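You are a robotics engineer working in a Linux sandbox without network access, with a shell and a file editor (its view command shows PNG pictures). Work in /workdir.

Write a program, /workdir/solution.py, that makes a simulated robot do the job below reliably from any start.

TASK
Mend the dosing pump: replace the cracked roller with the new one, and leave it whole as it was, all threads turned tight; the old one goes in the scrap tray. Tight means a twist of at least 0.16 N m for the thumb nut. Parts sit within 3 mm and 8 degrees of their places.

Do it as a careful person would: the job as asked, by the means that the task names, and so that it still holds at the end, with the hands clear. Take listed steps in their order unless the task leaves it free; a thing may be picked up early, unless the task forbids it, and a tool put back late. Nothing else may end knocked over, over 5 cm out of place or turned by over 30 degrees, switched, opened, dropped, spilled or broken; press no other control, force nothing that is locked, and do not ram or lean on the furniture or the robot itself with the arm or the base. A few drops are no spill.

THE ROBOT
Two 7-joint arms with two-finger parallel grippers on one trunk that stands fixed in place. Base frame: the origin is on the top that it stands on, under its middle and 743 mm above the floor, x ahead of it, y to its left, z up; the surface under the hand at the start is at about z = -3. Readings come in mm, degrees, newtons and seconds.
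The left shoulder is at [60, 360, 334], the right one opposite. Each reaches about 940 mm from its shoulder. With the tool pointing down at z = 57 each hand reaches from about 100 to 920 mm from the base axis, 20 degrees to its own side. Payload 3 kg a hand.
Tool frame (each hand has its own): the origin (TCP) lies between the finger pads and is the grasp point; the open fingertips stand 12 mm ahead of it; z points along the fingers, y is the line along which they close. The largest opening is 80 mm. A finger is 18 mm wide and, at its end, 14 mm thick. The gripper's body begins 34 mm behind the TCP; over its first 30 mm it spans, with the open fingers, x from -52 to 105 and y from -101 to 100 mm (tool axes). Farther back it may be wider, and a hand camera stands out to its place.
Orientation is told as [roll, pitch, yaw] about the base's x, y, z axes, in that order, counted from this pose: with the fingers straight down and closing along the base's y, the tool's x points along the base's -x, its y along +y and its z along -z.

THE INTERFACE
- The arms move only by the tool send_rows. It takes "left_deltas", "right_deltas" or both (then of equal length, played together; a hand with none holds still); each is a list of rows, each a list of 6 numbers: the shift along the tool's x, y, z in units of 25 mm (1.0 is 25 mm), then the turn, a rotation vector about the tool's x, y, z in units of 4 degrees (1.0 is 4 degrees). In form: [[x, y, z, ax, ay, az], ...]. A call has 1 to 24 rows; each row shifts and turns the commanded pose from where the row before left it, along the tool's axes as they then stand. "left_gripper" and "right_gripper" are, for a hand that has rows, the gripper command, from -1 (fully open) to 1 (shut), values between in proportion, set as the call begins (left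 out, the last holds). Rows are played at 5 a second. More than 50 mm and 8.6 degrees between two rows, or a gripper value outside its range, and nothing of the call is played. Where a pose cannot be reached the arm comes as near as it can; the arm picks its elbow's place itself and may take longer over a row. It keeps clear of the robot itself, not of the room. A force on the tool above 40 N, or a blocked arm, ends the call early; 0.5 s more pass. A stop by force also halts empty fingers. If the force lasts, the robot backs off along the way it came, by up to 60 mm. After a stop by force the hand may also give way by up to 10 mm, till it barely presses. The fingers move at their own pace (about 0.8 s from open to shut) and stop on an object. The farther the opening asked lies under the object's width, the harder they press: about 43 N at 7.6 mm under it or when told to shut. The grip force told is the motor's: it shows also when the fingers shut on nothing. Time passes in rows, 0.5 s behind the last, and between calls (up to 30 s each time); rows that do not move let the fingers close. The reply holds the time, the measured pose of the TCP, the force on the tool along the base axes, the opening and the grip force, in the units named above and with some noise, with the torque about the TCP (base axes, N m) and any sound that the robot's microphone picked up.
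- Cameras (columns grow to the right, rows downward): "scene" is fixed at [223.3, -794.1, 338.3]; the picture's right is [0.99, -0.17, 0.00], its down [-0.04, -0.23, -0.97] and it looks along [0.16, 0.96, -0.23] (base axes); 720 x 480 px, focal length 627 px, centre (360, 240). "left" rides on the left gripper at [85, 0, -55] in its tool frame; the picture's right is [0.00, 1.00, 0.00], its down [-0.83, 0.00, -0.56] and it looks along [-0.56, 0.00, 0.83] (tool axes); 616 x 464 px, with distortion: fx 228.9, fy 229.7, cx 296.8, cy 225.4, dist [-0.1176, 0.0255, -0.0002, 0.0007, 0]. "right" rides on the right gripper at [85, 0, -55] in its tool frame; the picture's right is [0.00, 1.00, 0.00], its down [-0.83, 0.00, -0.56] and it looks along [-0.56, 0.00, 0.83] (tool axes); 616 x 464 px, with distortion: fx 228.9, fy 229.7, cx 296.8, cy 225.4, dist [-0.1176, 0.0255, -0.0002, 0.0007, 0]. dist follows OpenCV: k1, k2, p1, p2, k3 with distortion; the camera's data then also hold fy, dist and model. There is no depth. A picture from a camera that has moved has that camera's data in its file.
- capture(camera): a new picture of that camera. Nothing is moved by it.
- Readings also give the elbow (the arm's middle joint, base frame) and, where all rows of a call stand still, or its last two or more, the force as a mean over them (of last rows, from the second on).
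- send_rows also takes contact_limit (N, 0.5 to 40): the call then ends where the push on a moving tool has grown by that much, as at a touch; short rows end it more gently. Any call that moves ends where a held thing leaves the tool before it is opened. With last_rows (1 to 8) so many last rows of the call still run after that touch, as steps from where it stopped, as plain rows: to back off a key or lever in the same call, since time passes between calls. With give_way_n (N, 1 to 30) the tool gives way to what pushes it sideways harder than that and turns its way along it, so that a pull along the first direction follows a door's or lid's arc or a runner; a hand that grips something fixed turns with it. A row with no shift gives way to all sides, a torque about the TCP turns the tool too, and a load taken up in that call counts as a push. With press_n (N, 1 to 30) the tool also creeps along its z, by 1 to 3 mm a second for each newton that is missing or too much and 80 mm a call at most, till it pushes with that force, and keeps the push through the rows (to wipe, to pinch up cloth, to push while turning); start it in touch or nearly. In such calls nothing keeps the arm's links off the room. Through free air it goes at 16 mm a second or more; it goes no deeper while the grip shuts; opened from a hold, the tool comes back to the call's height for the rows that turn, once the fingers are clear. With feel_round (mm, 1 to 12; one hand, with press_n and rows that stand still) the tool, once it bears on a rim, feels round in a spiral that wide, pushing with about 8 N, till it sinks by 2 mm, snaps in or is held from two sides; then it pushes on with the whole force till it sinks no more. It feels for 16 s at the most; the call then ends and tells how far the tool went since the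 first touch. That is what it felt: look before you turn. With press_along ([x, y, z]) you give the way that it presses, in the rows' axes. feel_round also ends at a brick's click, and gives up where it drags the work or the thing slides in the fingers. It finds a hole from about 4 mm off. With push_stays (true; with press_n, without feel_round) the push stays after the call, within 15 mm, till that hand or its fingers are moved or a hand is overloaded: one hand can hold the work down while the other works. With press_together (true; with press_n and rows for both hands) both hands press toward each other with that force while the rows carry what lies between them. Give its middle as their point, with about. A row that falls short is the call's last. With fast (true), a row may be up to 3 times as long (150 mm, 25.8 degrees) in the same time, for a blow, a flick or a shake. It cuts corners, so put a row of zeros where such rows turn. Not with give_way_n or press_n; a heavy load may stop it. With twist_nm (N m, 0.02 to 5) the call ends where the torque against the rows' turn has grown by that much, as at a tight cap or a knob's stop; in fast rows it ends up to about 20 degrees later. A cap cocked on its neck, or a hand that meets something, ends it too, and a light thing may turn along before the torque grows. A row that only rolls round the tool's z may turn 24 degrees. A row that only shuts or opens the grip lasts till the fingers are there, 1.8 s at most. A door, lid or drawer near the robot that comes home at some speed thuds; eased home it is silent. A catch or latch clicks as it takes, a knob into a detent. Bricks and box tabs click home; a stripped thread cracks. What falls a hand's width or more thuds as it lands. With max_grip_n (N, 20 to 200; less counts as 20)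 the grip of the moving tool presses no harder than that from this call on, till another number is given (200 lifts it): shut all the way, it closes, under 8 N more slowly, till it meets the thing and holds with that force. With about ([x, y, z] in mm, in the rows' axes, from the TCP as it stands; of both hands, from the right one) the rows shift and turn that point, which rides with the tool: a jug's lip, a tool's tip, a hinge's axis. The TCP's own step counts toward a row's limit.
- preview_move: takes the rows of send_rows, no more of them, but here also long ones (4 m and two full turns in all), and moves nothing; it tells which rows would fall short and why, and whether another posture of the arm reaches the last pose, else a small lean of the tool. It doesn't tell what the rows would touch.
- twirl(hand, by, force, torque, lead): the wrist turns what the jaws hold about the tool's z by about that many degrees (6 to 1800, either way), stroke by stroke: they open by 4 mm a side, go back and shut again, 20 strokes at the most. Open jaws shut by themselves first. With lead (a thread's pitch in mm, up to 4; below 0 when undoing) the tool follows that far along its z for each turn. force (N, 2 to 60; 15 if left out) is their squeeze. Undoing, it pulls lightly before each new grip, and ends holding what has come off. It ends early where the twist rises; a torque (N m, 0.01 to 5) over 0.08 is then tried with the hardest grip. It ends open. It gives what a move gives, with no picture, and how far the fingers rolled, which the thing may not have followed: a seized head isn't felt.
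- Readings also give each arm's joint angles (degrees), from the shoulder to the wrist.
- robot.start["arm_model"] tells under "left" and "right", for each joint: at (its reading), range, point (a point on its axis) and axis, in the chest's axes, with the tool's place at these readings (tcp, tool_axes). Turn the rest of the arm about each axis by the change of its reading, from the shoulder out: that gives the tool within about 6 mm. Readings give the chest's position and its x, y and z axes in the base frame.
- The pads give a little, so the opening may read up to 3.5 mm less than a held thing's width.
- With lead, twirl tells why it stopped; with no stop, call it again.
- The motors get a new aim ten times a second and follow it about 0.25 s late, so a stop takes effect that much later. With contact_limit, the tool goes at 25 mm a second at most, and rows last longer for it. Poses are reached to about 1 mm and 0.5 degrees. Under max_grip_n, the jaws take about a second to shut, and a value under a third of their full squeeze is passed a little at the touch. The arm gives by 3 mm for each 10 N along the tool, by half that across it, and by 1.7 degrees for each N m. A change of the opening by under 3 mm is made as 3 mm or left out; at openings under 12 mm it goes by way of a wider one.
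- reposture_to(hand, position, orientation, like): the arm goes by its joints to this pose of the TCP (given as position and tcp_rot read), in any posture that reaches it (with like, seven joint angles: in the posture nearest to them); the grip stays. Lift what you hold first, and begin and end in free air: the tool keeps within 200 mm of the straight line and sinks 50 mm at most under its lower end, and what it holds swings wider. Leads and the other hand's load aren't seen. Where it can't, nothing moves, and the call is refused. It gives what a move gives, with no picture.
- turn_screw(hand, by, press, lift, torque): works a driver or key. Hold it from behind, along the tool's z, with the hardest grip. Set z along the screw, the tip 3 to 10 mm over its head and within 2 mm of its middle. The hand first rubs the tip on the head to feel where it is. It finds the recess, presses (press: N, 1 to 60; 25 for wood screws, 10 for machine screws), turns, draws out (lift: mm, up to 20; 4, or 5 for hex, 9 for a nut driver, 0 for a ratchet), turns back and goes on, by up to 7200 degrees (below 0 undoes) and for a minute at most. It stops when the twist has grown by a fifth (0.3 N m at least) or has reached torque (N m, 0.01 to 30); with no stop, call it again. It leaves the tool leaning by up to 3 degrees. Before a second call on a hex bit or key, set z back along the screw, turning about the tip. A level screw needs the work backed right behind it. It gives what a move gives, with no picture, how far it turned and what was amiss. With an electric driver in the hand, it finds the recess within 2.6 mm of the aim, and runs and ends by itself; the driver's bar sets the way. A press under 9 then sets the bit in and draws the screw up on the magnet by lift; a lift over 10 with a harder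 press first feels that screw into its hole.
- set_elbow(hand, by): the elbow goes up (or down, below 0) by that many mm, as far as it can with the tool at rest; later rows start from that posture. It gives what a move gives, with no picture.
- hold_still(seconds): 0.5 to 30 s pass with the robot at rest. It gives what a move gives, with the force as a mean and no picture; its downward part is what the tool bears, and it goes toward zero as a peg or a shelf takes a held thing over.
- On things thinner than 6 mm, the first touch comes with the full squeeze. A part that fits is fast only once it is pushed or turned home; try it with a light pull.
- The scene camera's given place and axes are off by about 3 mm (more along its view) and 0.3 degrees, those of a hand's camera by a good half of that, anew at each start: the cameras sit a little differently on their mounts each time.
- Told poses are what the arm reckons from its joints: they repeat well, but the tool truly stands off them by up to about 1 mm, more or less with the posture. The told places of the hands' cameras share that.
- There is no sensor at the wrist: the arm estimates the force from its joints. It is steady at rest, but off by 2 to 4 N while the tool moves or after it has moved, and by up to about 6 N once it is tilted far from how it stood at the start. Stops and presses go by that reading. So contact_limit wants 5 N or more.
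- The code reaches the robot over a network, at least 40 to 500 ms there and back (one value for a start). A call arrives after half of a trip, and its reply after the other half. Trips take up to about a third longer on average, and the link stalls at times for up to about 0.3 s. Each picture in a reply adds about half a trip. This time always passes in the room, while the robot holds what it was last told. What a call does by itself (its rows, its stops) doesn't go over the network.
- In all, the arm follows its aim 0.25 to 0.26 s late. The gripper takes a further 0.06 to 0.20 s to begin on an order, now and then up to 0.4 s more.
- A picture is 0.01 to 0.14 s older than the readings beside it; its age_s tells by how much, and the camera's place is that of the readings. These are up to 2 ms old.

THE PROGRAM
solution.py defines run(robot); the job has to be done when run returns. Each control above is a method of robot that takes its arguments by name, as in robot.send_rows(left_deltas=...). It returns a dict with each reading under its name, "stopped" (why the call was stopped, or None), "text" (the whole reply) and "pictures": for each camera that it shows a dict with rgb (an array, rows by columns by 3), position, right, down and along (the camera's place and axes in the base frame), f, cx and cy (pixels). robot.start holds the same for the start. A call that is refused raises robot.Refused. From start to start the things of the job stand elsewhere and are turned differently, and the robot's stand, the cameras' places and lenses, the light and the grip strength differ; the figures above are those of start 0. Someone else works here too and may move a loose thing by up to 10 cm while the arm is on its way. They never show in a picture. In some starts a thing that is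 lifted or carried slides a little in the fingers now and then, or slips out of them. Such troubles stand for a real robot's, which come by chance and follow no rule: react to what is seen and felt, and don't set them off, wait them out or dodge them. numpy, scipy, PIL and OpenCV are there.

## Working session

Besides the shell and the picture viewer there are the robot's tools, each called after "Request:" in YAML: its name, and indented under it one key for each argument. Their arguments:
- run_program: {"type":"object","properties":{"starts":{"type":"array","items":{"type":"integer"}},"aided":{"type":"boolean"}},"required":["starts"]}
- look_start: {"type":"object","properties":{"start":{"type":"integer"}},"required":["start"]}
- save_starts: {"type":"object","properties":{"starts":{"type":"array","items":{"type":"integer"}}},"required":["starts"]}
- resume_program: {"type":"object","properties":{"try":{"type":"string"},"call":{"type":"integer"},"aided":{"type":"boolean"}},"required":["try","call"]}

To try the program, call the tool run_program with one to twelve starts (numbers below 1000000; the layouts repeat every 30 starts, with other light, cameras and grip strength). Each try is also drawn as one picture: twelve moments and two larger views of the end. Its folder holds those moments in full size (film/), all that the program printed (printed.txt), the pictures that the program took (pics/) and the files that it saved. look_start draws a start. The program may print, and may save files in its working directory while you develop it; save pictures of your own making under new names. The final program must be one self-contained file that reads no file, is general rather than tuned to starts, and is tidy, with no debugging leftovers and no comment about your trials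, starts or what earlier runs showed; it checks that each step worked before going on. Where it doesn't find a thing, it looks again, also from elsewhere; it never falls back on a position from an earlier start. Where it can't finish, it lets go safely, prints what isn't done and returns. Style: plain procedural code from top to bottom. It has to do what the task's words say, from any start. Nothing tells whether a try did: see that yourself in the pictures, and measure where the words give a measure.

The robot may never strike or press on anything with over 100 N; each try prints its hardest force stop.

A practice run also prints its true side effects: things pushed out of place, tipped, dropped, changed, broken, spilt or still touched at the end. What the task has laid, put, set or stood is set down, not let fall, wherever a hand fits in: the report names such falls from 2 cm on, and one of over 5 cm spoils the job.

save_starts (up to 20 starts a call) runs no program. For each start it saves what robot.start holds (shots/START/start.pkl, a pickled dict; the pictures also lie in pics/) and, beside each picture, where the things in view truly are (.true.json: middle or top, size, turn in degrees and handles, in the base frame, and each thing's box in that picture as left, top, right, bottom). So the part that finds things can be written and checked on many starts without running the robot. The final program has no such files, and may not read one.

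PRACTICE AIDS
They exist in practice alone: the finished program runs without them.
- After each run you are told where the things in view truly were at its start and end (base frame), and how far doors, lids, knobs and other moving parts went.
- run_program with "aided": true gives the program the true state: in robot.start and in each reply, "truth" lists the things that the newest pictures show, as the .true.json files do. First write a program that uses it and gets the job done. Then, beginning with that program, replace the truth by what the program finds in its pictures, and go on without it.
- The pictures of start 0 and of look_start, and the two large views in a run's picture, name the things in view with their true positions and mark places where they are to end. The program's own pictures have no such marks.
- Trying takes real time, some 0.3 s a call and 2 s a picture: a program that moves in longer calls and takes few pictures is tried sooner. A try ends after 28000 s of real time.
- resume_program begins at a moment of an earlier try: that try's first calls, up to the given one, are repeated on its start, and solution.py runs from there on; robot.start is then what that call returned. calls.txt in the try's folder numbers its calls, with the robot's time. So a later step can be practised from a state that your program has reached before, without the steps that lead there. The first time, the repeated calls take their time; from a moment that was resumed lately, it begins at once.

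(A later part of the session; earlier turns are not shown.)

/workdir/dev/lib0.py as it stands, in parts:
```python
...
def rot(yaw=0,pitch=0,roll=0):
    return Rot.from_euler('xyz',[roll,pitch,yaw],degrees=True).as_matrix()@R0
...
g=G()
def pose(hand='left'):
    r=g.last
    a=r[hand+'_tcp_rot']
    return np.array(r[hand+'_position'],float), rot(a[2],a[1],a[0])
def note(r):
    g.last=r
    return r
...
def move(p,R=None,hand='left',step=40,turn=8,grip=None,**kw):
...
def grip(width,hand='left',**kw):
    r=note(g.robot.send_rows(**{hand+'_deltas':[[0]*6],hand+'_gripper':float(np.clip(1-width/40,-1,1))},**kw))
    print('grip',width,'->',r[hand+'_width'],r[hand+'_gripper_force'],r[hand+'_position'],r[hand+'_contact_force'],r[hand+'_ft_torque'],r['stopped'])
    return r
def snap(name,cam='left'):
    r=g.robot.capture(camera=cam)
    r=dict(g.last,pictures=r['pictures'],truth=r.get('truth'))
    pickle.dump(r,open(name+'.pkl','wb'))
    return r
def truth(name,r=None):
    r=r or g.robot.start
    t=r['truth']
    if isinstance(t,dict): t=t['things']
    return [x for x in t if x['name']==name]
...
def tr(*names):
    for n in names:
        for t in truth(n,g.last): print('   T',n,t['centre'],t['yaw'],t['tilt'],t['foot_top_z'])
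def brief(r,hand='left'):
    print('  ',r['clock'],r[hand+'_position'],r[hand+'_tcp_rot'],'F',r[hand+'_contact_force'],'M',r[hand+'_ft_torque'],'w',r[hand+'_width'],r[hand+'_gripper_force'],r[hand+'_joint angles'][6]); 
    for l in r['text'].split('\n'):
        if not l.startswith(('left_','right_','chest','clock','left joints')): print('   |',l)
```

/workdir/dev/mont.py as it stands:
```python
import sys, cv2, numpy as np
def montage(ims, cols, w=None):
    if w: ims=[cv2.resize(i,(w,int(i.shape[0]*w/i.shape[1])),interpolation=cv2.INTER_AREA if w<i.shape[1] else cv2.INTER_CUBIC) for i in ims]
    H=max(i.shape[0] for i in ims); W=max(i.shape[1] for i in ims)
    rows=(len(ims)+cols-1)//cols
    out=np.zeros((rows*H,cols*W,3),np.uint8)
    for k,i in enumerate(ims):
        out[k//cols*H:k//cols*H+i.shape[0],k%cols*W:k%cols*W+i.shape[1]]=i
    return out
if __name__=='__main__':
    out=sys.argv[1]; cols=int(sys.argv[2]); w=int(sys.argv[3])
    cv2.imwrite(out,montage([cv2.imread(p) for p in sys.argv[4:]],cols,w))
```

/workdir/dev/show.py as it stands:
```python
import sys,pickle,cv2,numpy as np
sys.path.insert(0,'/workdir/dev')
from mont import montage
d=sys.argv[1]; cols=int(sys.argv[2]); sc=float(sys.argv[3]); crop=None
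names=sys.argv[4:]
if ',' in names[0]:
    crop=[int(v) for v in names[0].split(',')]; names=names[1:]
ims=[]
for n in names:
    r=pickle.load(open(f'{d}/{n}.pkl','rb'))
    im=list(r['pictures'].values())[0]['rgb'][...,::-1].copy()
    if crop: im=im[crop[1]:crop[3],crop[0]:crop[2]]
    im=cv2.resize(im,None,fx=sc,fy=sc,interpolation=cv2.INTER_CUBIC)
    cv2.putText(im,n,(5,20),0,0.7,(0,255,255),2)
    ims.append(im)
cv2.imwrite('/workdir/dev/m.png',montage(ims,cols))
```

View /workdir/dev/m.png

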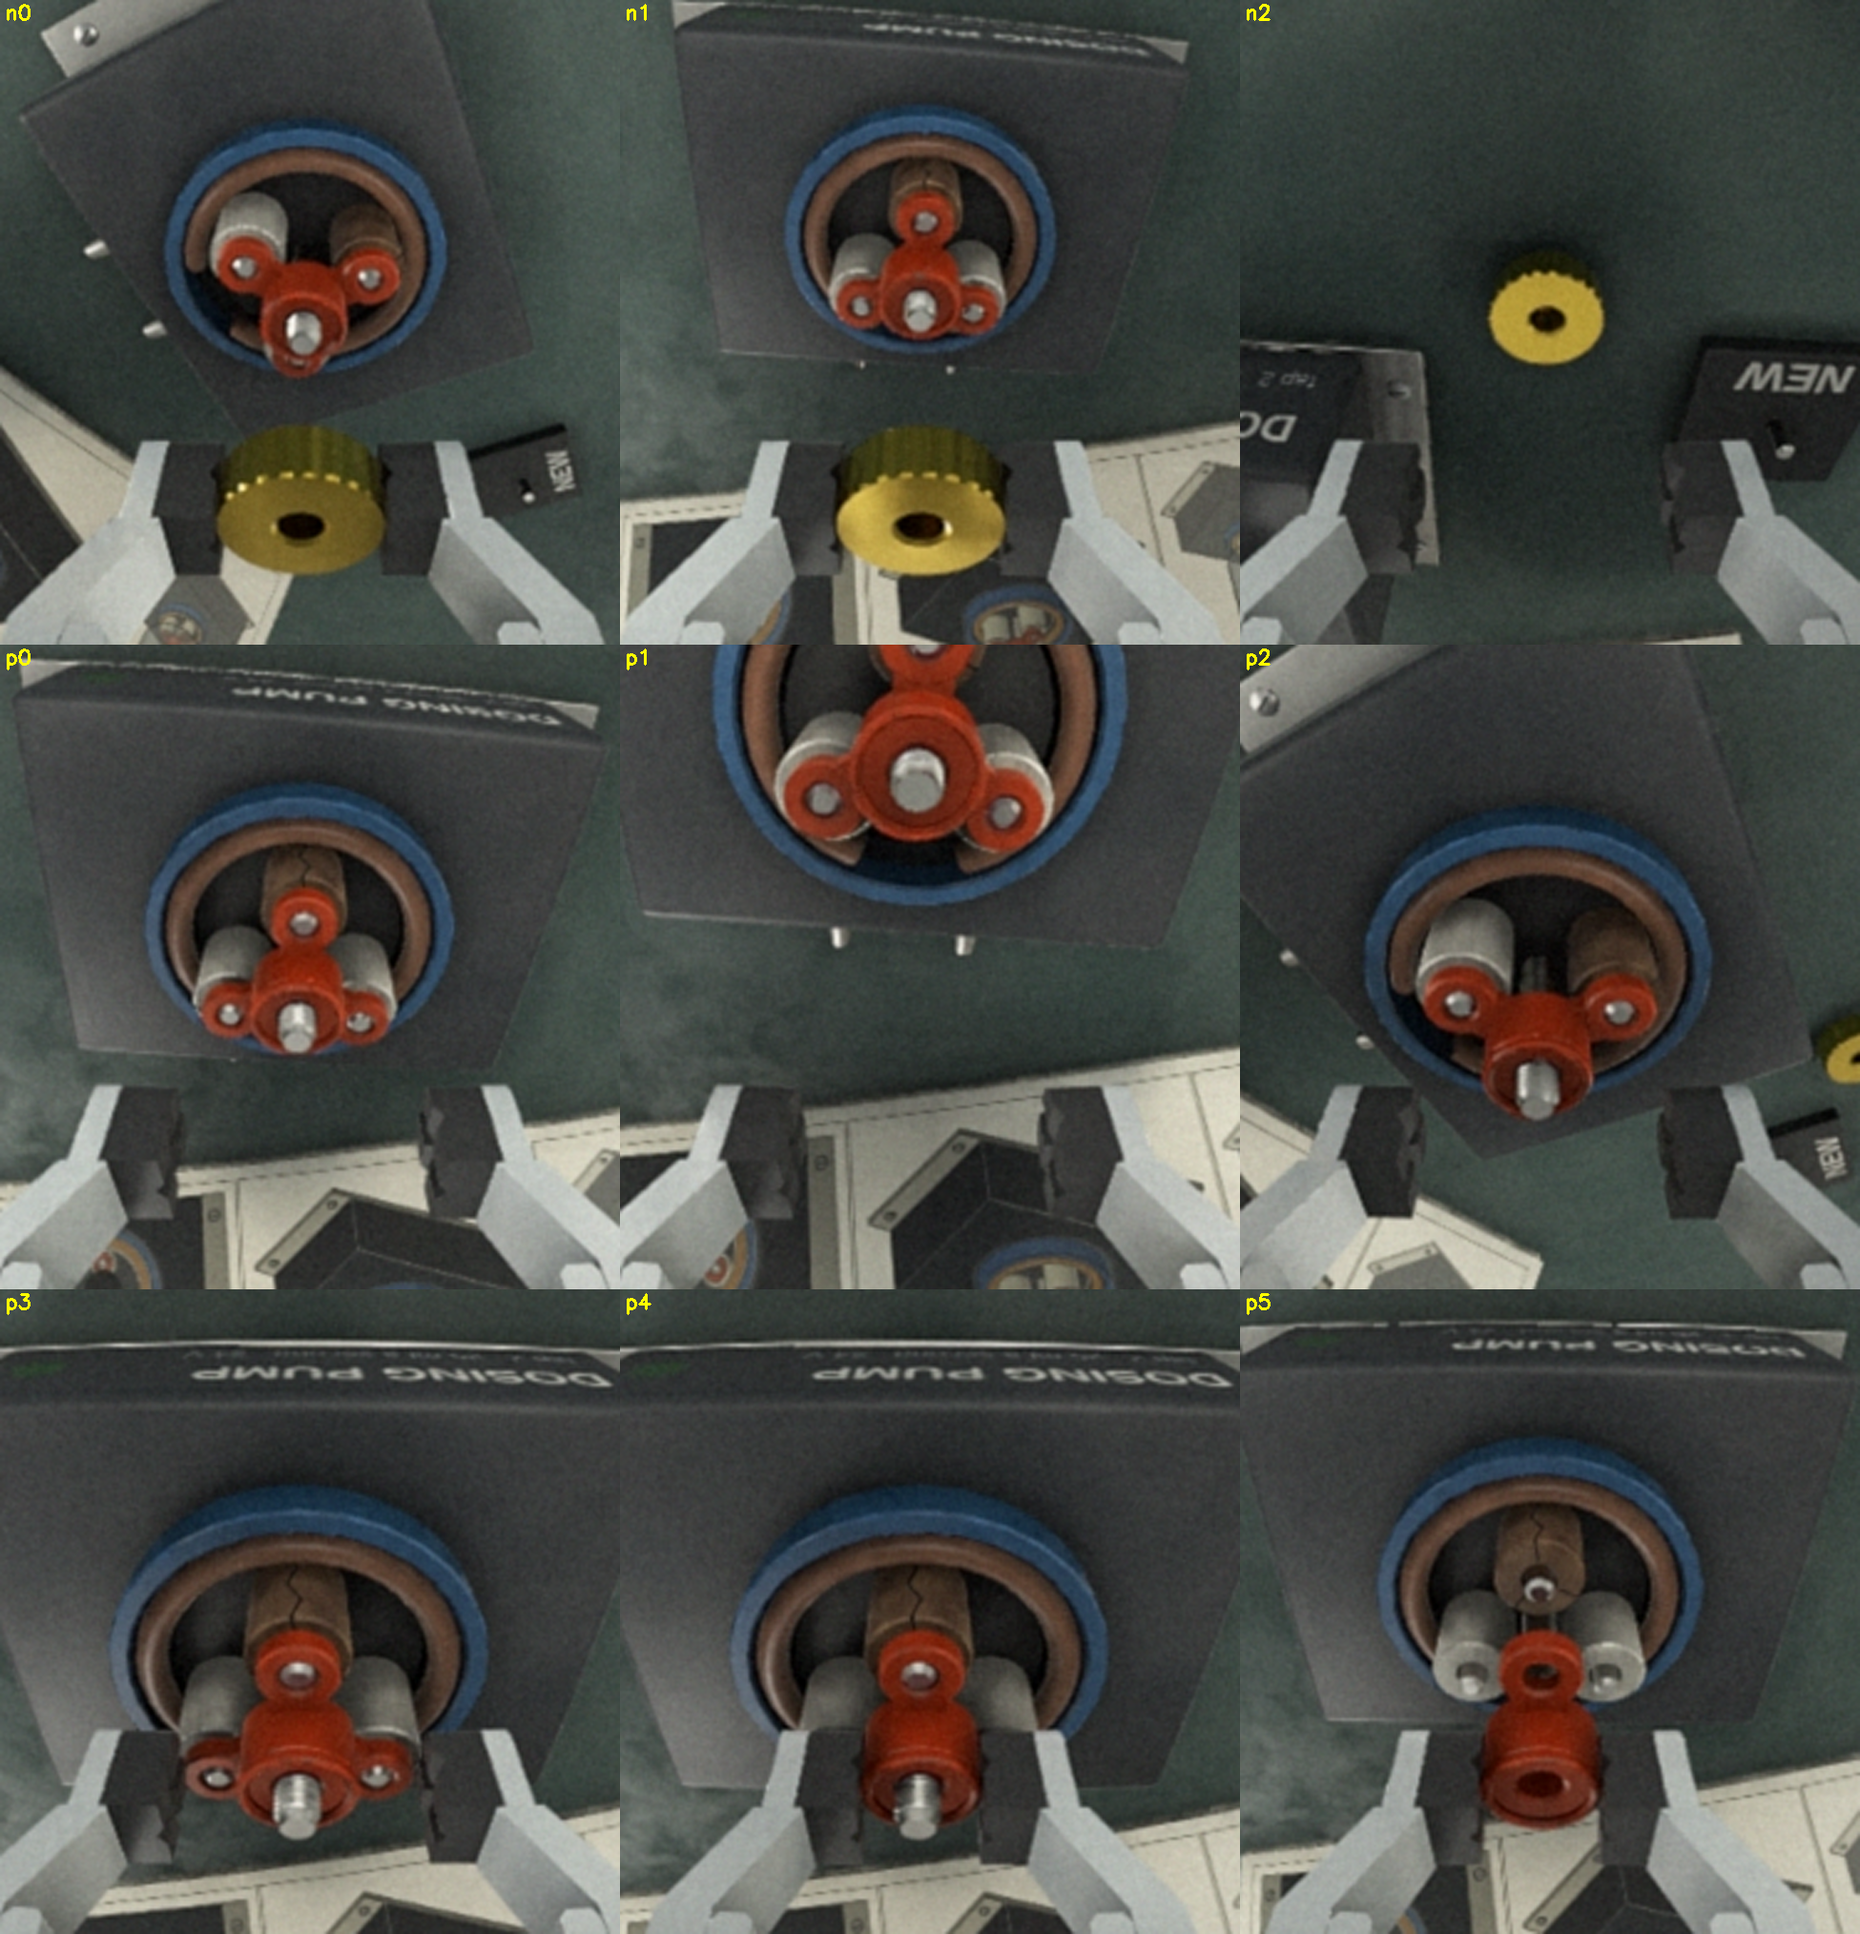

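```bash
cd /workdir; python3 dev/show.py runs/007_start0 3 2.6 175,80,425,340 p7 p8 r0 r1 r2 r3
```

```text
(no output)
```

View /workdir/dev/m.png

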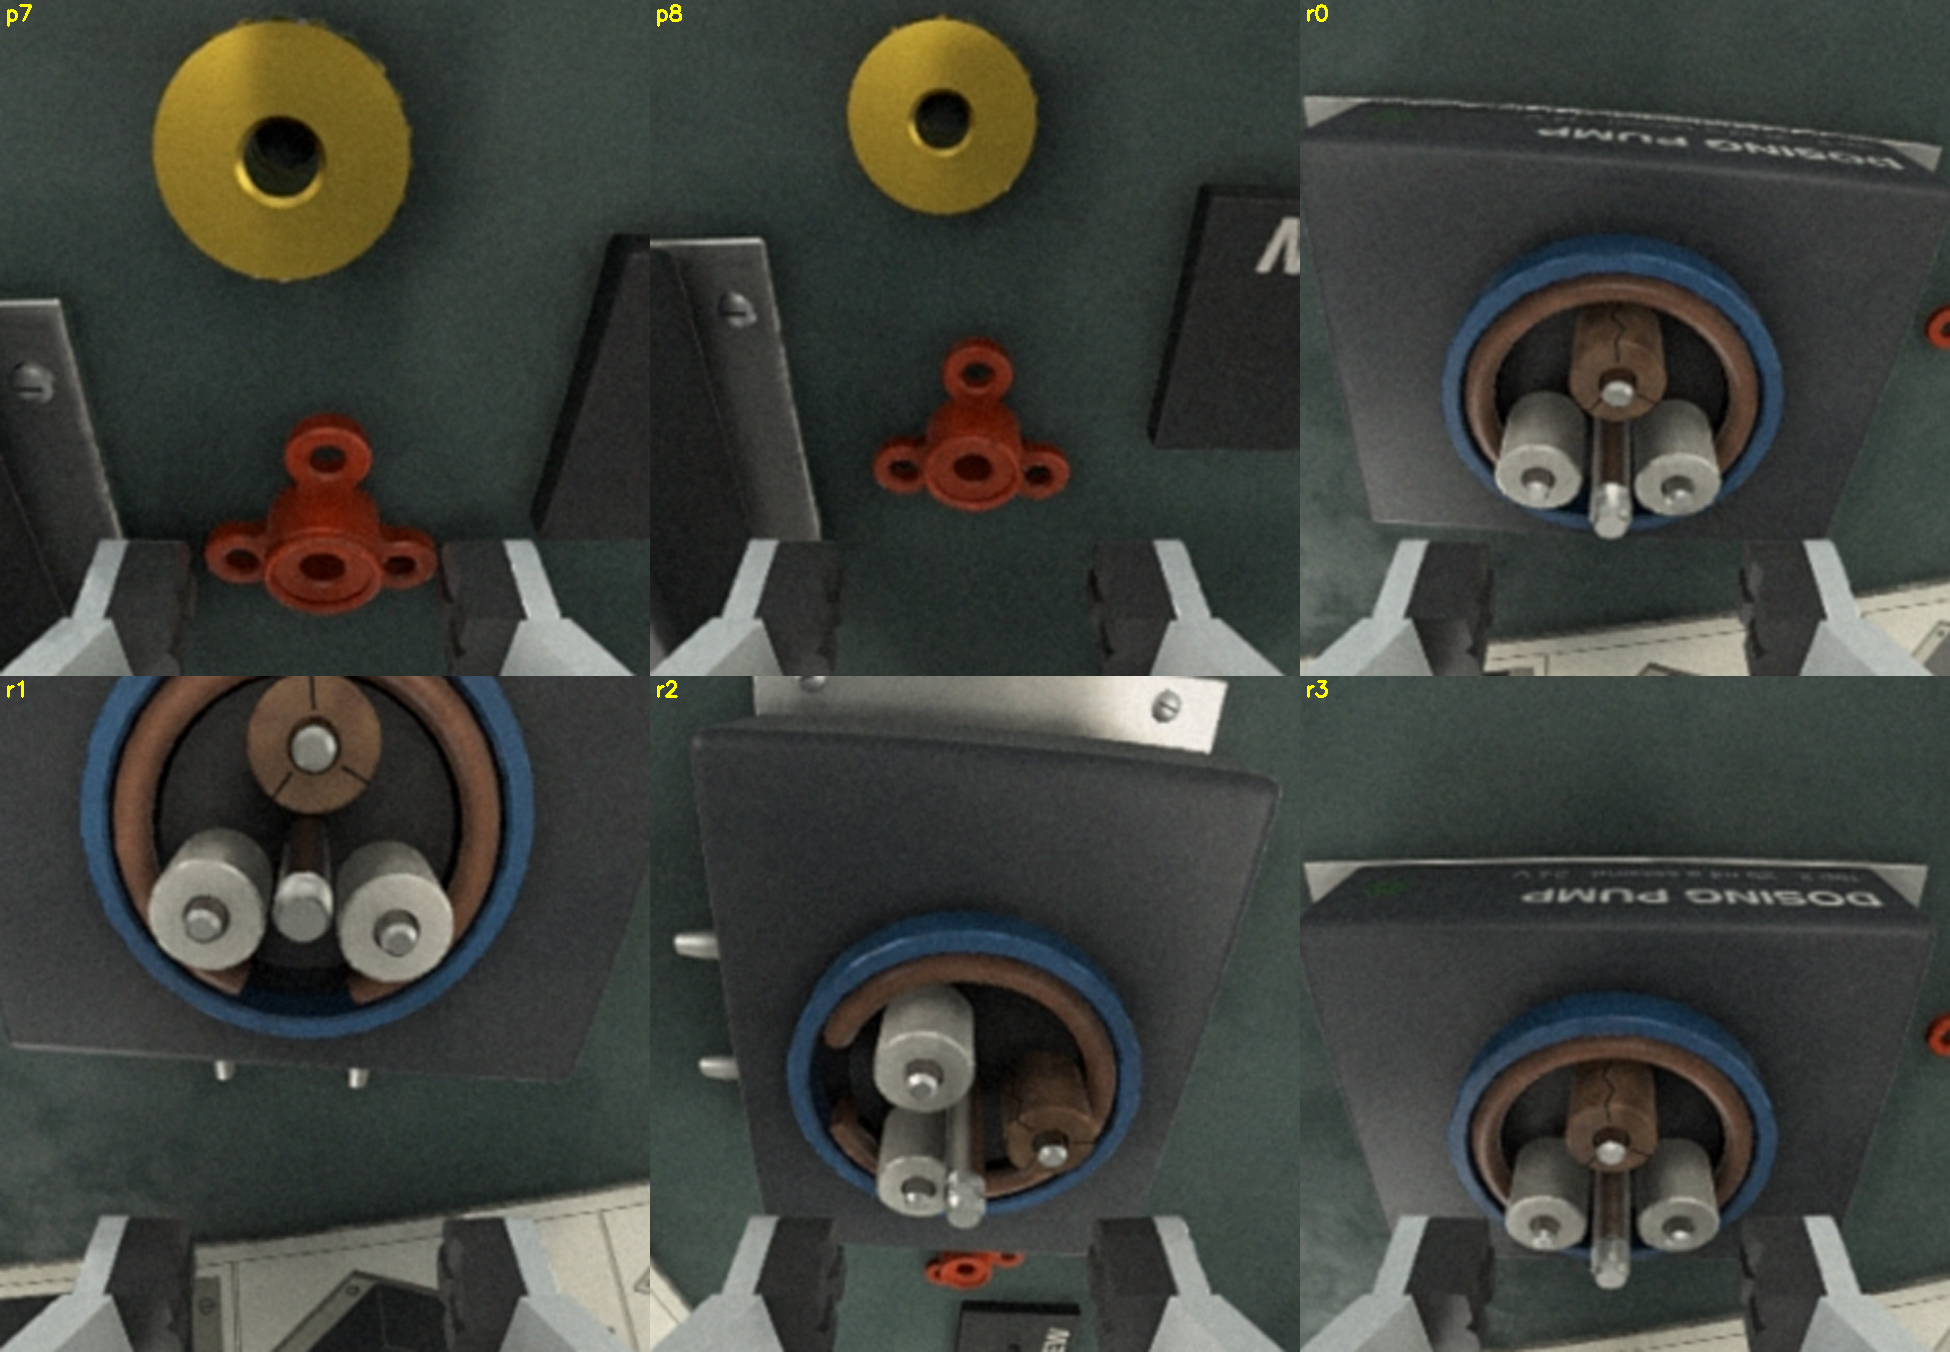

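```bash
cd /workdir; cat runs/007_start0/calls.txt | tail -2; python3 - <<'E'
s=open('dev/lib0.py').read()
s+='''
def go(p,R=None,hand='left',tol=0.25,**kw):
    r=move(p,R,hand,**kw)
    for i in range(2):
        q,Rq=pose(hand)
        if r['stopped'] or np.linalg.norm(q-p)<tol: break
        r=move(p,R,hand)
    return r
'''
open('dev/lib0.py','w').write(s)
E
cat dev/lib0.py > solution.py; cat >> solution.py <<'E'
def run(robot):
    g.robot=robot; note(robot.hold_still(seconds=0.5))
    R=rot(-4)
    grip(32)
    go([343.8,102,85],R)
    r=move([343.8,102,72],R,step=2,contact_limit=6); snap('a0')
    r=grip(0); brief(r); snap('a1'); p0,_=pose()
    r=move(p0+[0,0,35],R,step=2,contact_limit=30); brief(r); tr('cracked roller'); snap('a2')
    move([343,102,130],R); 
    move([400,102,130],R); snap('a3')
    move([341,-178,130],rot(-7)); print(g.last['left_joint angles'])
    move([341,-178,35],rot(-7)); 
    r=move([341,-178,10],rot(-7),step=2,contact_limit=6); brief(r)
    grip(36); tr('cracked roller'); snap('a4')
    move([341,-178,150],rot(0))
    move([164,62,150],rot(0)); print(g.last['left_joint angles'])
    move([164,62,50],rot(0)); snap('a5');  print(g.last['left_joint angles'])
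    go([164,62,19],rot(0),step=5); snap('a6')
    r=grip(0); brief(r); snap('a7')
    move([164,62,130],rot(0)); tr('new roller')
    move([343.8,102,130],R); snap('a8')
    go([343.8,102,105],R); snap('a9'); tr('new roller')
    r=move([343.8,102,68],R,step=1.5,contact_limit=6); brief(r); tr('new roller'); snap('b0')
E
```

```text
64 293.1 s send_rows
65 293.5 s capture
```

Request:
resume_program:
  try: "runs/007_start0"
  call: 64
  aided: true

```text
start 0: the program ran to its end; ended at 348 s after 37 calls; force stops 1, the hardest at 40 N; side effects: dp roller0 is still touched; picture: runs/008_start0/film.png
truly, at the start (base frame, mm): new roller middle [164.0, 62.0, 8.0], turned -17.0 degrees; pump roller middle [370.0, 84.0, 61.0], turned -94.0 degrees; pump roller middle [373.0, 116.0, 61.0], turned -94.0 degrees; rotor plate middle [358.0, 101.0, 79.0], turned -94.0 degrees; thumb nut middle [362.0, 101.0, 93.0], turned -94.0 degrees; pump cover middle [362.0, 101.0, 86.0], turned -94.0 degrees; cracked roller middle [344.0, 102.0, 61.0], turned -94.0 degrees; scrap top [341.0, -178.0, 1.0], turned -97.0 degrees; leaflet middle [631.0, 137.0, 132.0], turned -78.0 degrees; scrap tray middle [341.0, -178.0, 10.0], turned -97.0 degrees
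truly, at the end (base frame, mm): new roller middle [343.0, 102.0, 67.0], turned -21.0 degrees; pump roller middle [370.0, 84.0, 61.0], turned -94.0 degrees; pump roller middle [373.0, 116.0, 61.0], turned -94.0 degrees; rotor plate middle [357.0, 232.0, 5.0], turned -96.0 degrees; thumb nut middle [290.0, 231.0, 5.0], turned 75.0 degrees; pump cover middle [333.0, -59.0, 36.0], turned -94.0 degrees; cracked roller middle [341.0, -176.0, 12.0], turned -98.0 degrees; scrap top [341.0, -178.0, 1.0], turned -97.0 degrees; leaflet middle [631.0, 137.0, 132.0], turned -78.0 degrees; scrap tray middle [341.0, -178.0, 10.0], turned -97.0 degrees
 lies on the row's line, as far along as the tool got
grip 36 -> 35.6 0.1 [341.2, -177.6, 23.2] [-1.0, -0.6, 0.2] [0.05, -0.14, 0.04] None
   T cracked roller [341.0, -176.0, 12.0] -98.0 0 [1.0, 23.0]
move left [ 341 -178  150] err [-0.4 -0.2  0. ] [0.  0.2 0. ] F [0.1, 0.0, -0.3] w 35.6 0.2 None t 321.1 []
move left [164  62 150] err [1.  0.4 0.6] [-0.2  0.1  0. ] F [-0.1, 0.9, 0.2] w 35.6 0.1 None t 323.6 []
[15.8, -36.6, 68.0, 167.1, 54.6, 42.9, 33.3]
move left [164  62  50] err [ 0.2 -0.2  0.1] [ 0.3 -0.1  0. ] F [0.2, 0.8, 0.1] w 35.6 0.2 None t 325.2 []
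[-31.4, -22.8, 120.6, 161.9, 72.7, 20.4, 19.6]
move left [164  62  19] err [-0.8  0.9  0.1] [0.3 0.  0. ] F [-0.7, -0.3, -0.7] w 35.6 0.1 None t 328.1 []
move left [164  62  19] err [ 0.4 -0.4  0.2] [-0.2  0.1  0. ] F [-1.5, -1.0, -1.0] w 35.6 0.0 None t 329.1 []
move left [164  62  19] err [ 0.4 -0.3  0.2] [-0.2  0.   0. ] F [-1.5, -0.9, -1.0] w 35.6 0.0 None t 330.3 []
grip 0 -> 18.3 43.1 [164.4, 61.7, 19.2] [-1.4, -0.9, -0.9] [-0.03, -0.19, -0.06] None
   332.4 [164.4, 61.7, 19.2] [-0.2, 0.0, 0.0] F [-1.4, -0.9, -0.9] M [-0.03, -0.19, -0.06] w 18.3 43.1 8.4
   | stops so far: 1, the hardest at 40 N
move left [164  62 130] err [ 0.2  0.5 -0.6] [0. 0. 0.] F [-0.9, 0.0, -2.5] w 18.3 42.5 None t 334.7 []
   T new roller [164.0, 63.0, 118.0] -17.0 1 [107.0, 129.0]
move left [343.8 102.  130. ] err [-1.2 -1.3  0.5] [ 0.2 -0.  -0.1] F [-0.7, -0.4, -0.7] w 18.3 43.2 None t 337.3 []
move left [343.8 102.  105. ] err [0.8 0.5 0.3] [ 0.2 -0.  -0.1] F [0.0, 1.3, 2.4] w 18.3 43.1 None t 339.8 []
move left [343.8 102.  105. ] err [ 0.3 -0.4  0.1] [-0.3  0.1 -0.1] F [0.0, 1.5, 2.0] w 18.3 42.8 None t 341.0 []
move left [343.8 102.  105. ] err [-0.4  0.1 -0.7] [ 0.2 -0.   0.5] F [0.0, 1.2, 2.2] w 18.3 43.1 None t 342.1 []
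   T new roller [342.0, 103.0, 93.0] -20.0 1 [82.0, 104.0]
move left [343.8 102.   68. ] err [ 0.6 -0.4  9.9] [-0.  -0.2 -0.1] F [-0.1, 1.2, 3.6] w 18.3 42.8 stopped in row 20 (left hand): the force on the tool changed by as much as was asked; the commanded pose now lies on the row's line, as far along as the tool got t 347.6 []
   347.6 [344.4, 101.6, 77.9] [0.0, -0.2, -4.1] F [-0.1, 1.2, 3.6] M [-0.23, -0.08, -0.07] w 18.3 42.8 7.3
   | stops so far: 1, the hardest at 40 N
   | stopped in row 20 (left hand): the force on the tool changed by as much as was asked; the commanded pose now lies on the row's line, as far along as the tool got
   T new roller [343.0, 102.0, 67.0] -21.0 1 [56.0, 78.0]
```

```bash
cd /workdir; head -22 runs/008_start0/printed.txt; python3 dev/show.py runs/008_start0 4 2.4 200,120,400,360 a0 a1 a2 a3 a4 a5 a6 a7 a8 a9 b0
```

```text
grip 32 -> 31.7 0.1 [344.3, 102.6, 110.1] [-0.7, 0.9, -1.1] [0.09, -0.22, -0.08] None
move left [343.8 102.   85. ] err [-0.3 -0.2  0.5] [ 0.3  0.1 -0.1] F [-1.0, 0.9, 0.8] w 31.7 0.1 None t 296.9 []
move left [343.8 102.   85. ] err [-0.2 -0.1  0.1] [-0.2  0.1 -0.1] F [-0.7, 0.9, 1.2] w 31.7 0.0 None t 298.0 []
move left [343.8 102.   72. ] err [ 0.2  0.1 -0.2] [-0.2  0.1 -0.1] F [-1.0, 0.8, 0.9] w 31.7 0.1 None t 300.3 []
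grip 0 -> 18.6 43.3 [343.9, 102.0, 71.9] [-1.2, 0.8, 1.0] [-0.16, -0.15, -0.21] None
   302.3 [343.9, 102.0, 71.9] [0.3, 0.0, -4.1] F [-1.2, 0.8, 1.0] M [-0.16, -0.15, -0.21] w 18.6 43.3 -13.9
   | stops so far: 1, the hardest at 40 N
move left [343.9 102.  106.9] err [ 0.   0.3 -1.5] [-0.2  0.1  0.4] F [-1.9, 1.7, 0.2] w 18.6 43.0 None t 307.3 []
   307.3 [343.9, 102.3, 105.4] [-0.2, 0.1, -3.6] F [-1.9, 1.7, 0.2] M [-0.22, -0.22, -0.06] w 18.6 43.0 -11.0
   | stops so far: 1, the hardest at 40 N
   T cracked roller [344.0, 103.0, 94.0] -94.0 1 [84.0, 105.0]
move left [343 102 130] err [-0.3  0.2  0.4] [-0.2 -0.4 -0.1] F [-1.7, 1.3, 1.9] w 18.6 43.1 None t 309.0 []
move left [400 102 130] err [ 0.3 -0.3 -0.9] [-0.1  0.  -0.2] F [-1.1, -0.1, 2.2] w 18.6 42.8 None t 310.2 []
move left [ 341 -178  130] err [ 1.  -1.1 -0.3] [-0.1  0.3  0.4] F [-0.5, -0.7, -0.9] w 18.6 43.2 None t 313.3 []
[-60.0, -51.8, 115.2, 110.3, 57.1, 58.4, 21.5]
move left [ 341 -178   35] err [0.2 1.4 0.3] [ 0.3 -0.2 -0.1] F [-0.6, -0.7, -0.5] w 18.6 43.3 None t 314.8 []
move left [ 341 -178   10] err [ 0.3  0.5 13. ] [ 0.5 -0.3 -0.1] F [-0.7, -0.6, 0.0] w 18.6 43.3 stopped in row 10 (left hand): the force on the tool changed by as much as was asked; the commanded pose now lies on the row's line, as far along as the tool got t 317.6 []
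   317.6 [341.3, -177.5, 23.0] [0.5, -0.2, -7.1] F [-0.7, -0.6, 0.0] M [-0.03, -0.12, -0.07] w 18.6 43.3 21.5
   | stops so far: 1, the hardest at 40 N
   | stopped in row 10 (left hand): the force on the tool changed by as much as was asked; the commanded pose now lies on the row's line, as far along as the tool got
grip 36 -> 35.6 0.1 [341.2, -177.6, 23.2] [-1.0, -0.6, 0.2] [0.05, -0.14, 0.04] None
   T cracked roller [341.0, -176.0, 12.0] -98.0 0 [1.0, 23.0]
```

View /workdir/dev/m.png

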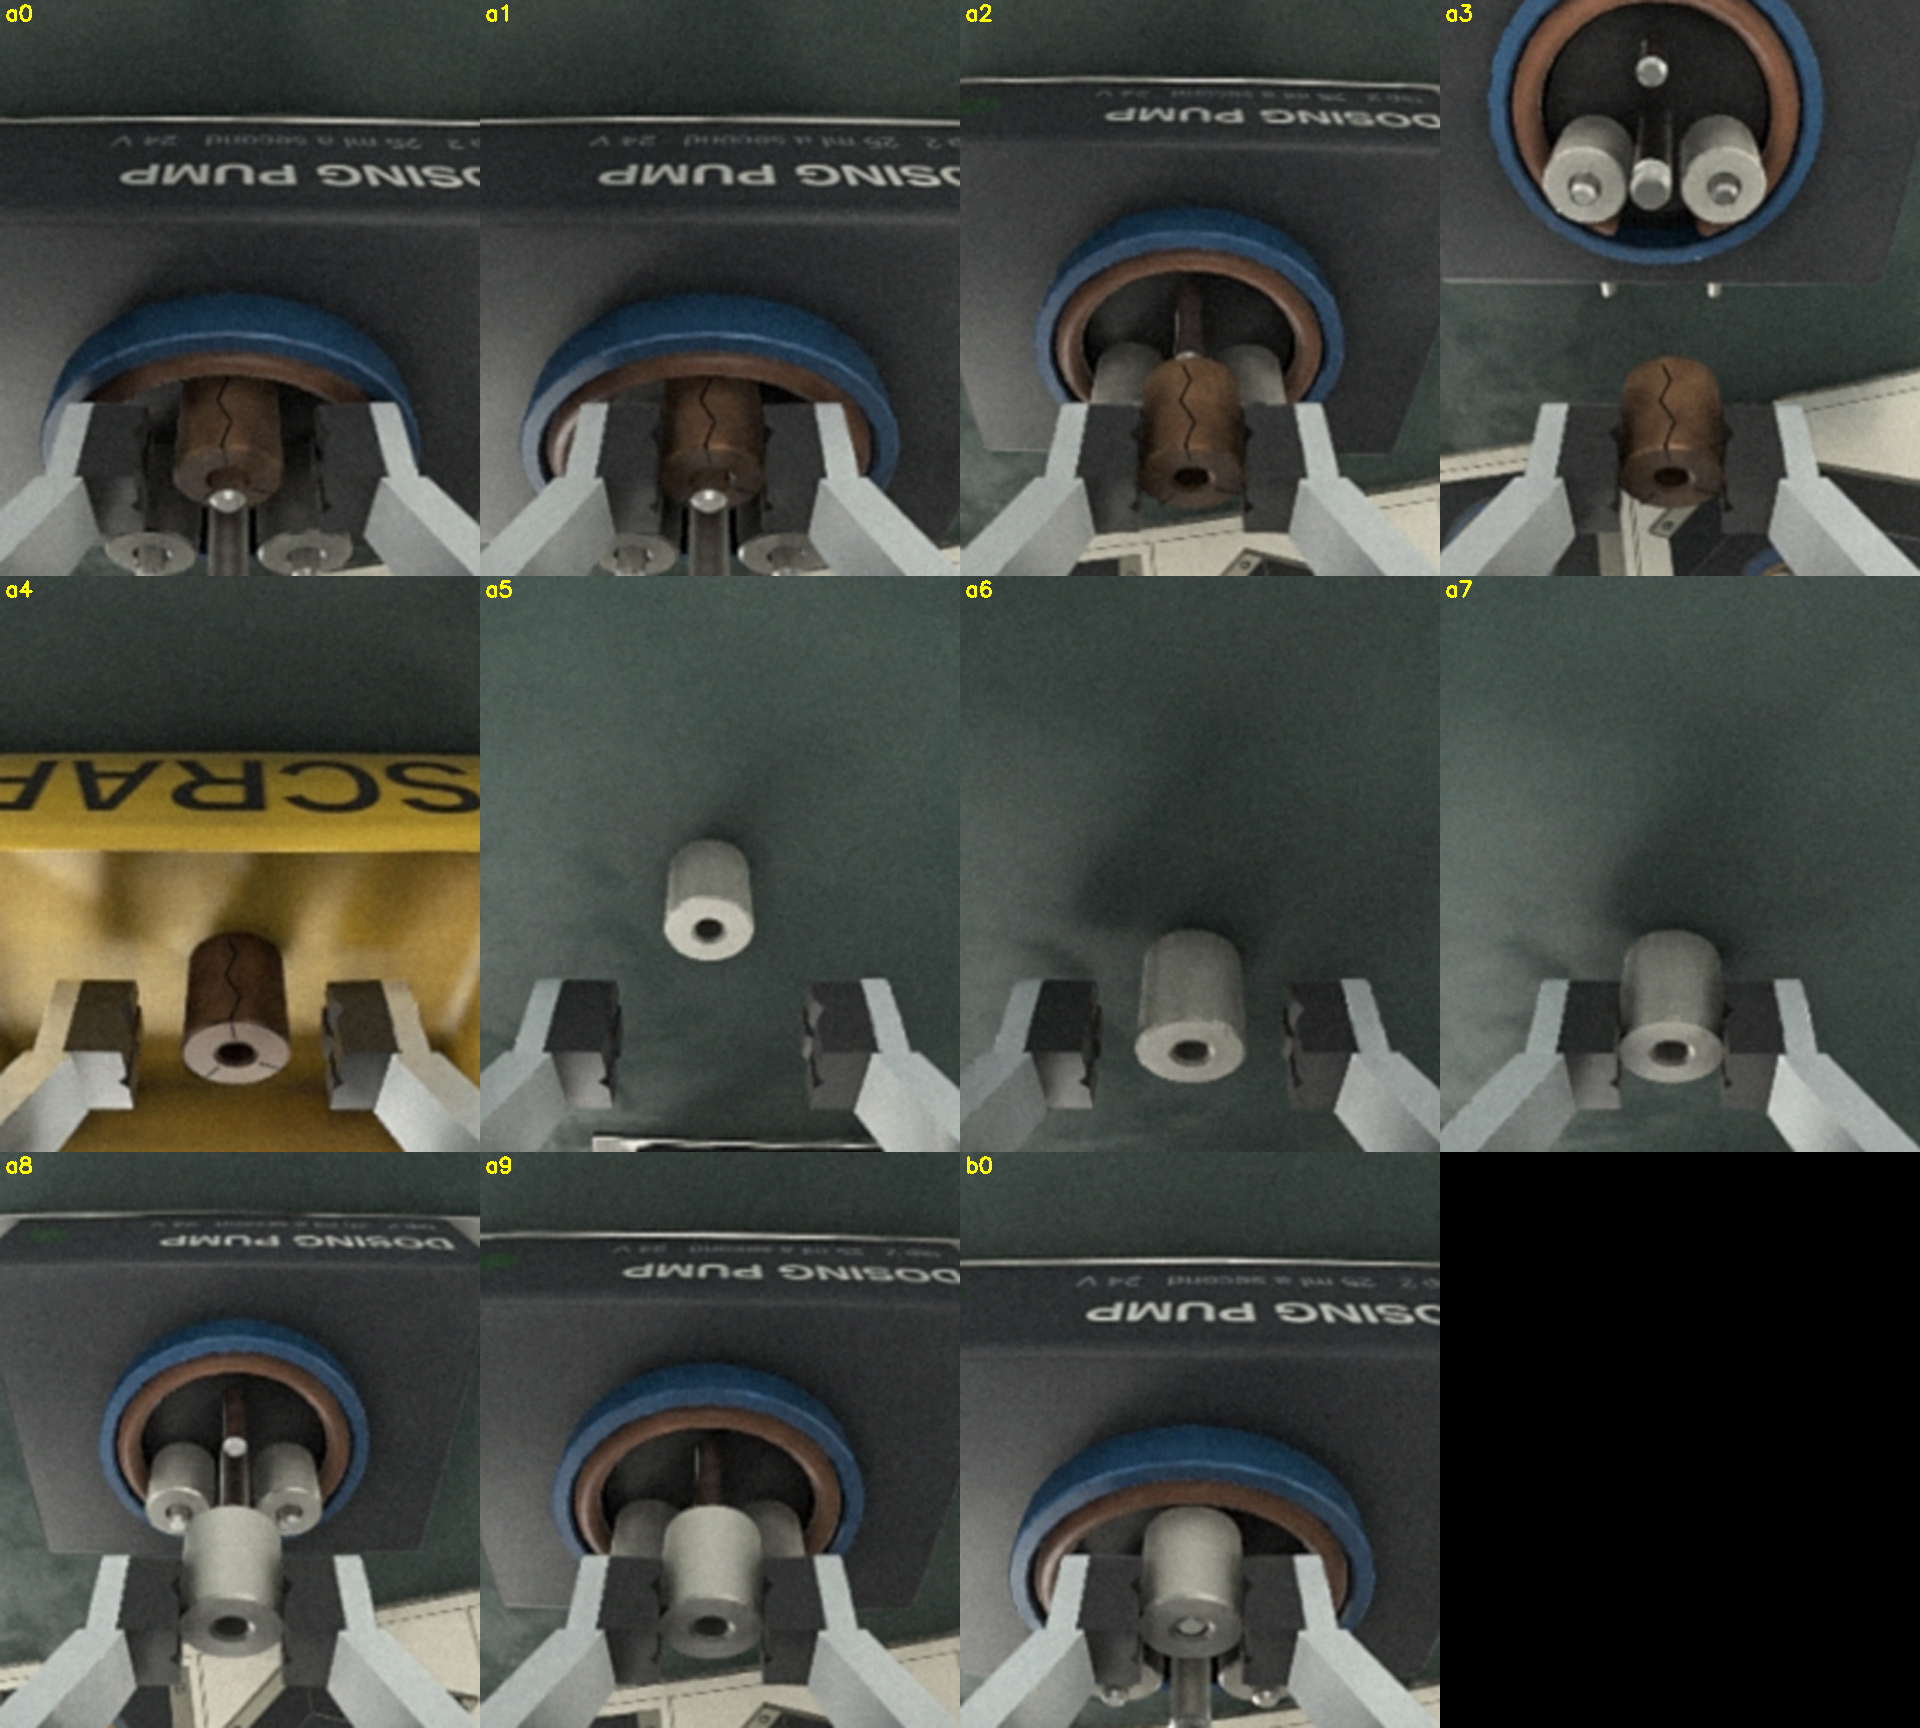

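```bash
cd /workdir; cat runs/008_start0/calls.txt | tail -2; 
cat dev/lib0.py > solution.py; cat >> solution.py <<'E'
def down(z,n=1,step=1.0,name=None,**kw):
    for i in range(n):
        p,R=pose()
        r=note(g.robot.send_rows(left_deltas=[[0,0,step/25,0,0,0],[0]*6,[0]*6],**kw))
        print('  dn',r['left_position'],r.get('left_mean force'),r['left_ft_torque'],r['stopped'], [t['centre'] for t in truth(name,r)] if name else '')
        if r['left_contact_force'][2]>z: break
def run(robot):
    g.robot=robot; note(robot.hold_still(seconds=0.5))
    R=rot(-4)
    down(20,12,1.0,'new roller')
    grip(32); tr('new roller'); snap('a0')
    move([344,102,130],R)
    move([361,232,130],rot(84))
    move([361,232,60],rot(84)); snap('a1');tr('rotor plate')
    move([361,232,130],rot(84))
    move([361,232,130],rot(-6))
E
```

```text
100 347.6 s send_rows
101 347.9 s capture
```

Request:
resume_program:
  try: "runs/008_start0"
  call: 101
  aided: true

```text
start 0: the program ran to its end; ended at 378 s after 21 calls; force stops 0; side effects: none; picture: runs/009_start0/film.png
truly, at the start (base frame, mm): new roller middle [164.0, 62.0, 8.0], turned -17.0 degrees; pump roller middle [370.0, 84.0, 61.0], turned -94.0 degrees; pump roller middle [373.0, 116.0, 61.0], turned -94.0 degrees; rotor plate middle [358.0, 101.0, 79.0], turned -94.0 degrees; thumb nut middle [362.0, 101.0, 93.0], turned -94.0 degrees; pump cover middle [362.0, 101.0, 86.0], turned -94.0 degrees; cracked roller middle [344.0, 102.0, 61.0], turned -94.0 degrees; scrap top [341.0, -178.0, 1.0], turned -97.0 degrees; leaflet middle [631.0, 137.0, 132.0], turned -78.0 degrees; scrap tray middle [341.0, -178.0, 10.0], turned -97.0 degrees
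truly, at the end (base frame, mm): new roller middle [344.0, 102.0, 61.0], turned -20.0 degrees; pump roller middle [370.0, 84.0, 61.0], turned -94.0 degrees; pump roller middle [373.0, 116.0, 61.0], turned -94.0 degrees; rotor plate middle [357.0, 232.0, 5.0], turned -96.0 degrees; thumb nut middle [290.0, 231.0, 5.0], turned 75.0 degrees; pump cover middle [333.0, -59.0, 36.0], turned -94.0 degrees; cracked roller middle [341.0, -177.0, 12.0], turned -97.0 degrees; scrap top [341.0, -178.0, 1.0], turned -97.0 degrees; leaflet middle [631.0, 137.0, 132.0], turned -78.0 degrees; scrap tray middle [341.0, -178.0, 10.0], turned -97.0 degrees
  dn [344.5, 101.6, 97.3] [1.75, 0.43, 5.78] [-0.29, -0.08, 0.05] None [[343.0, 102.0, 86.0]]
  dn [344.9, 101.6, 96.0] [2.54, -2.34, 1.78] [-0.41, -0.13, 0.01] None [[343.0, 102.0, 85.0]]
  dn [345.0, 101.7, 94.7] [2.58, -2.69, 0.71] [-0.18, -0.12, -0.01] None [[343.0, 102.0, 83.0]]
  dn [345.0, 101.7, 94.3] [2.3, -2.8, 0.78] [-0.19, -0.14, -0.01] None [[343.0, 102.0, 83.0]]
  dn [344.9, 101.5, 92.9] [1.5, -2.58, 0.79] [-0.21, -0.19, 0.0] None [[343.0, 102.0, 81.0]]
  dn [344.8, 101.6, 91.7] [1.76, -1.43, -1.16] [-0.2, -0.3, -0.07] None [[343.0, 102.0, 80.0]]
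  dn [344.8, 101.6, 91.4] [1.26, -2.12, -0.12] [-0.22, -0.33, -0.09] None [[343.0, 102.0, 80.0]]
  dn [344.7, 101.5, 90.0] [1.4, -1.92, -0.14] [-0.25, -0.34, 0.0] None [[343.0, 102.0, 78.0]]
  dn [344.9, 101.6, 89.0] [1.27, -1.93, 0.04] [-0.23, -0.32, 0.0] None [[343.0, 102.0, 78.0]]
  dn [345.0, 101.7, 87.7] [1.5, -2.15, -0.55] [-0.17, -0.3, 0.03] None [[343.0, 102.0, 76.0]]
  dn [345.0, 101.6, 86.9] [1.49, -2.16, -0.27] [-0.15, -0.3, 0.01] None [[343.0, 102.0, 75.0]]
  dn [345.2, 101.7, 85.6] [1.47, -2.09, -1.01] [-0.28, -0.28, 0.05] None [[344.0, 102.0, 74.0]]
grip 32 -> 32.2 0.1 [345.2, 101.7, 85.4] [-1.7, 0.5, -1.8] [-0.26, -0.23, 0.06] None
   T new roller [344.0, 102.0, 61.0] -20.0 0 [50.0, 72.0]
move left [344 102 130] err [-1.4  1.  -0.5] [ 0.1 -0.2  0. ] F [1.7, 0.8, -1.2] w 32.2 0.0 None t 367.1 []
move left [361 232 130] err [ 0.1 -0.6 -1.1] [-0.3  0.1  0.1] F [0.1, -1.3, 0.3] w 32.2 0.1 None t 370.4 []
move left [361 232  60] err [-0.1  0.5  0.8] [0.3 0.2 0.2] F [-1.3, -0.6, -1.7] w 32.2 0.1 None t 372.1 []
   T rotor plate [357.0, 232.0, 5.0] -96.0 0 [-3.0, 13.0]
move left [361 232 130] err [-0.5  0.6 -0.4] [ 0.   0.  -0.2] F [-0.5, 0.8, 1.7] w 32.2 0.1 None t 374.5 []
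move left [361 232 130] err [ 0.2 -0.3  0. ] [-0.2  0.  -0.1] F [-0.2, 0.4, 0.3] w 32.2 0.1 None t 377.7 []
```

```bash
cd /workdir; cat runs/009_start0/calls.txt | tail -2; cat >> dev/lib0.py <<'E'
def down(z,n=1,step=1.0,name=None,**kw):
    for i in range(n):
        p,R=pose()
        r=note(g.robot.send_rows(left_deltas=[[0,0,step/25,0,0,0],[0]*6,[0]*6],**kw))
        print('  dn',r['left_position'],r.get('left_mean force'),r['left_ft_torque'],r['stopped'], [(t['centre'],t['tilt']) for t in truth(name,r)] if name else '')
        if r['left_contact_force'][2]>z: break
E
cat dev/lib0.py > solution.py; cat >> solution.py <<'E'
def run(robot):
    g.robot=robot; note(robot.hold_still(seconds=0.5))
    t=truth('rotor plate',g.last)[0]; y=t['yaw']+90
    c=np.array(t['centre'])+4.2*np.array([np.cos(np.radians(y)),np.sin(np.radians(y)),0])
    move([c[0],c[1],130],rot(y-60))
    go([c[0],c[1],40],rot(y-60))
    move([c[0],c[1],15.5],rot(y-60),step=2,contact_limit=6)
    grip(0); snap('a0')
    move([c[0],c[1],130])
    move([362,101,130],rot(-64)); snap('a1')
    go([362,101,116],rot(-64)); snap('a2')
    down(20,18,1.5,'rotor plate'); snap('a3')
    grip(40); tr('rotor plate')
    move([362,101,130])
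    t=truth('thumb nut',g.last)[0]; c=t['centre']
    move([c[0],c[1],130],rot(-60))
    go([c[0],c[1],40],rot(-60))
    move([c[0],c[1],11],rot(-60),step=2,contact_limit=6)
    grip(0); snap('a4')
    move([c[0],c[1],130])
    move([362,101,130],rot(-4)); snap('a5')
    go([362,101,113],rot(-4)); snap('a6')
    down(6,12,0.7,'thumb nut'); snap('a7')
    r=note(robot.twirl(hand='left',by=1800,force=15,torque=0.25,lead=1.25)); brief(r); tr('thumb nut'); snap('a8')
E
```

```text
121 374.5 s send_rows
122 377.7 s send_rows
```

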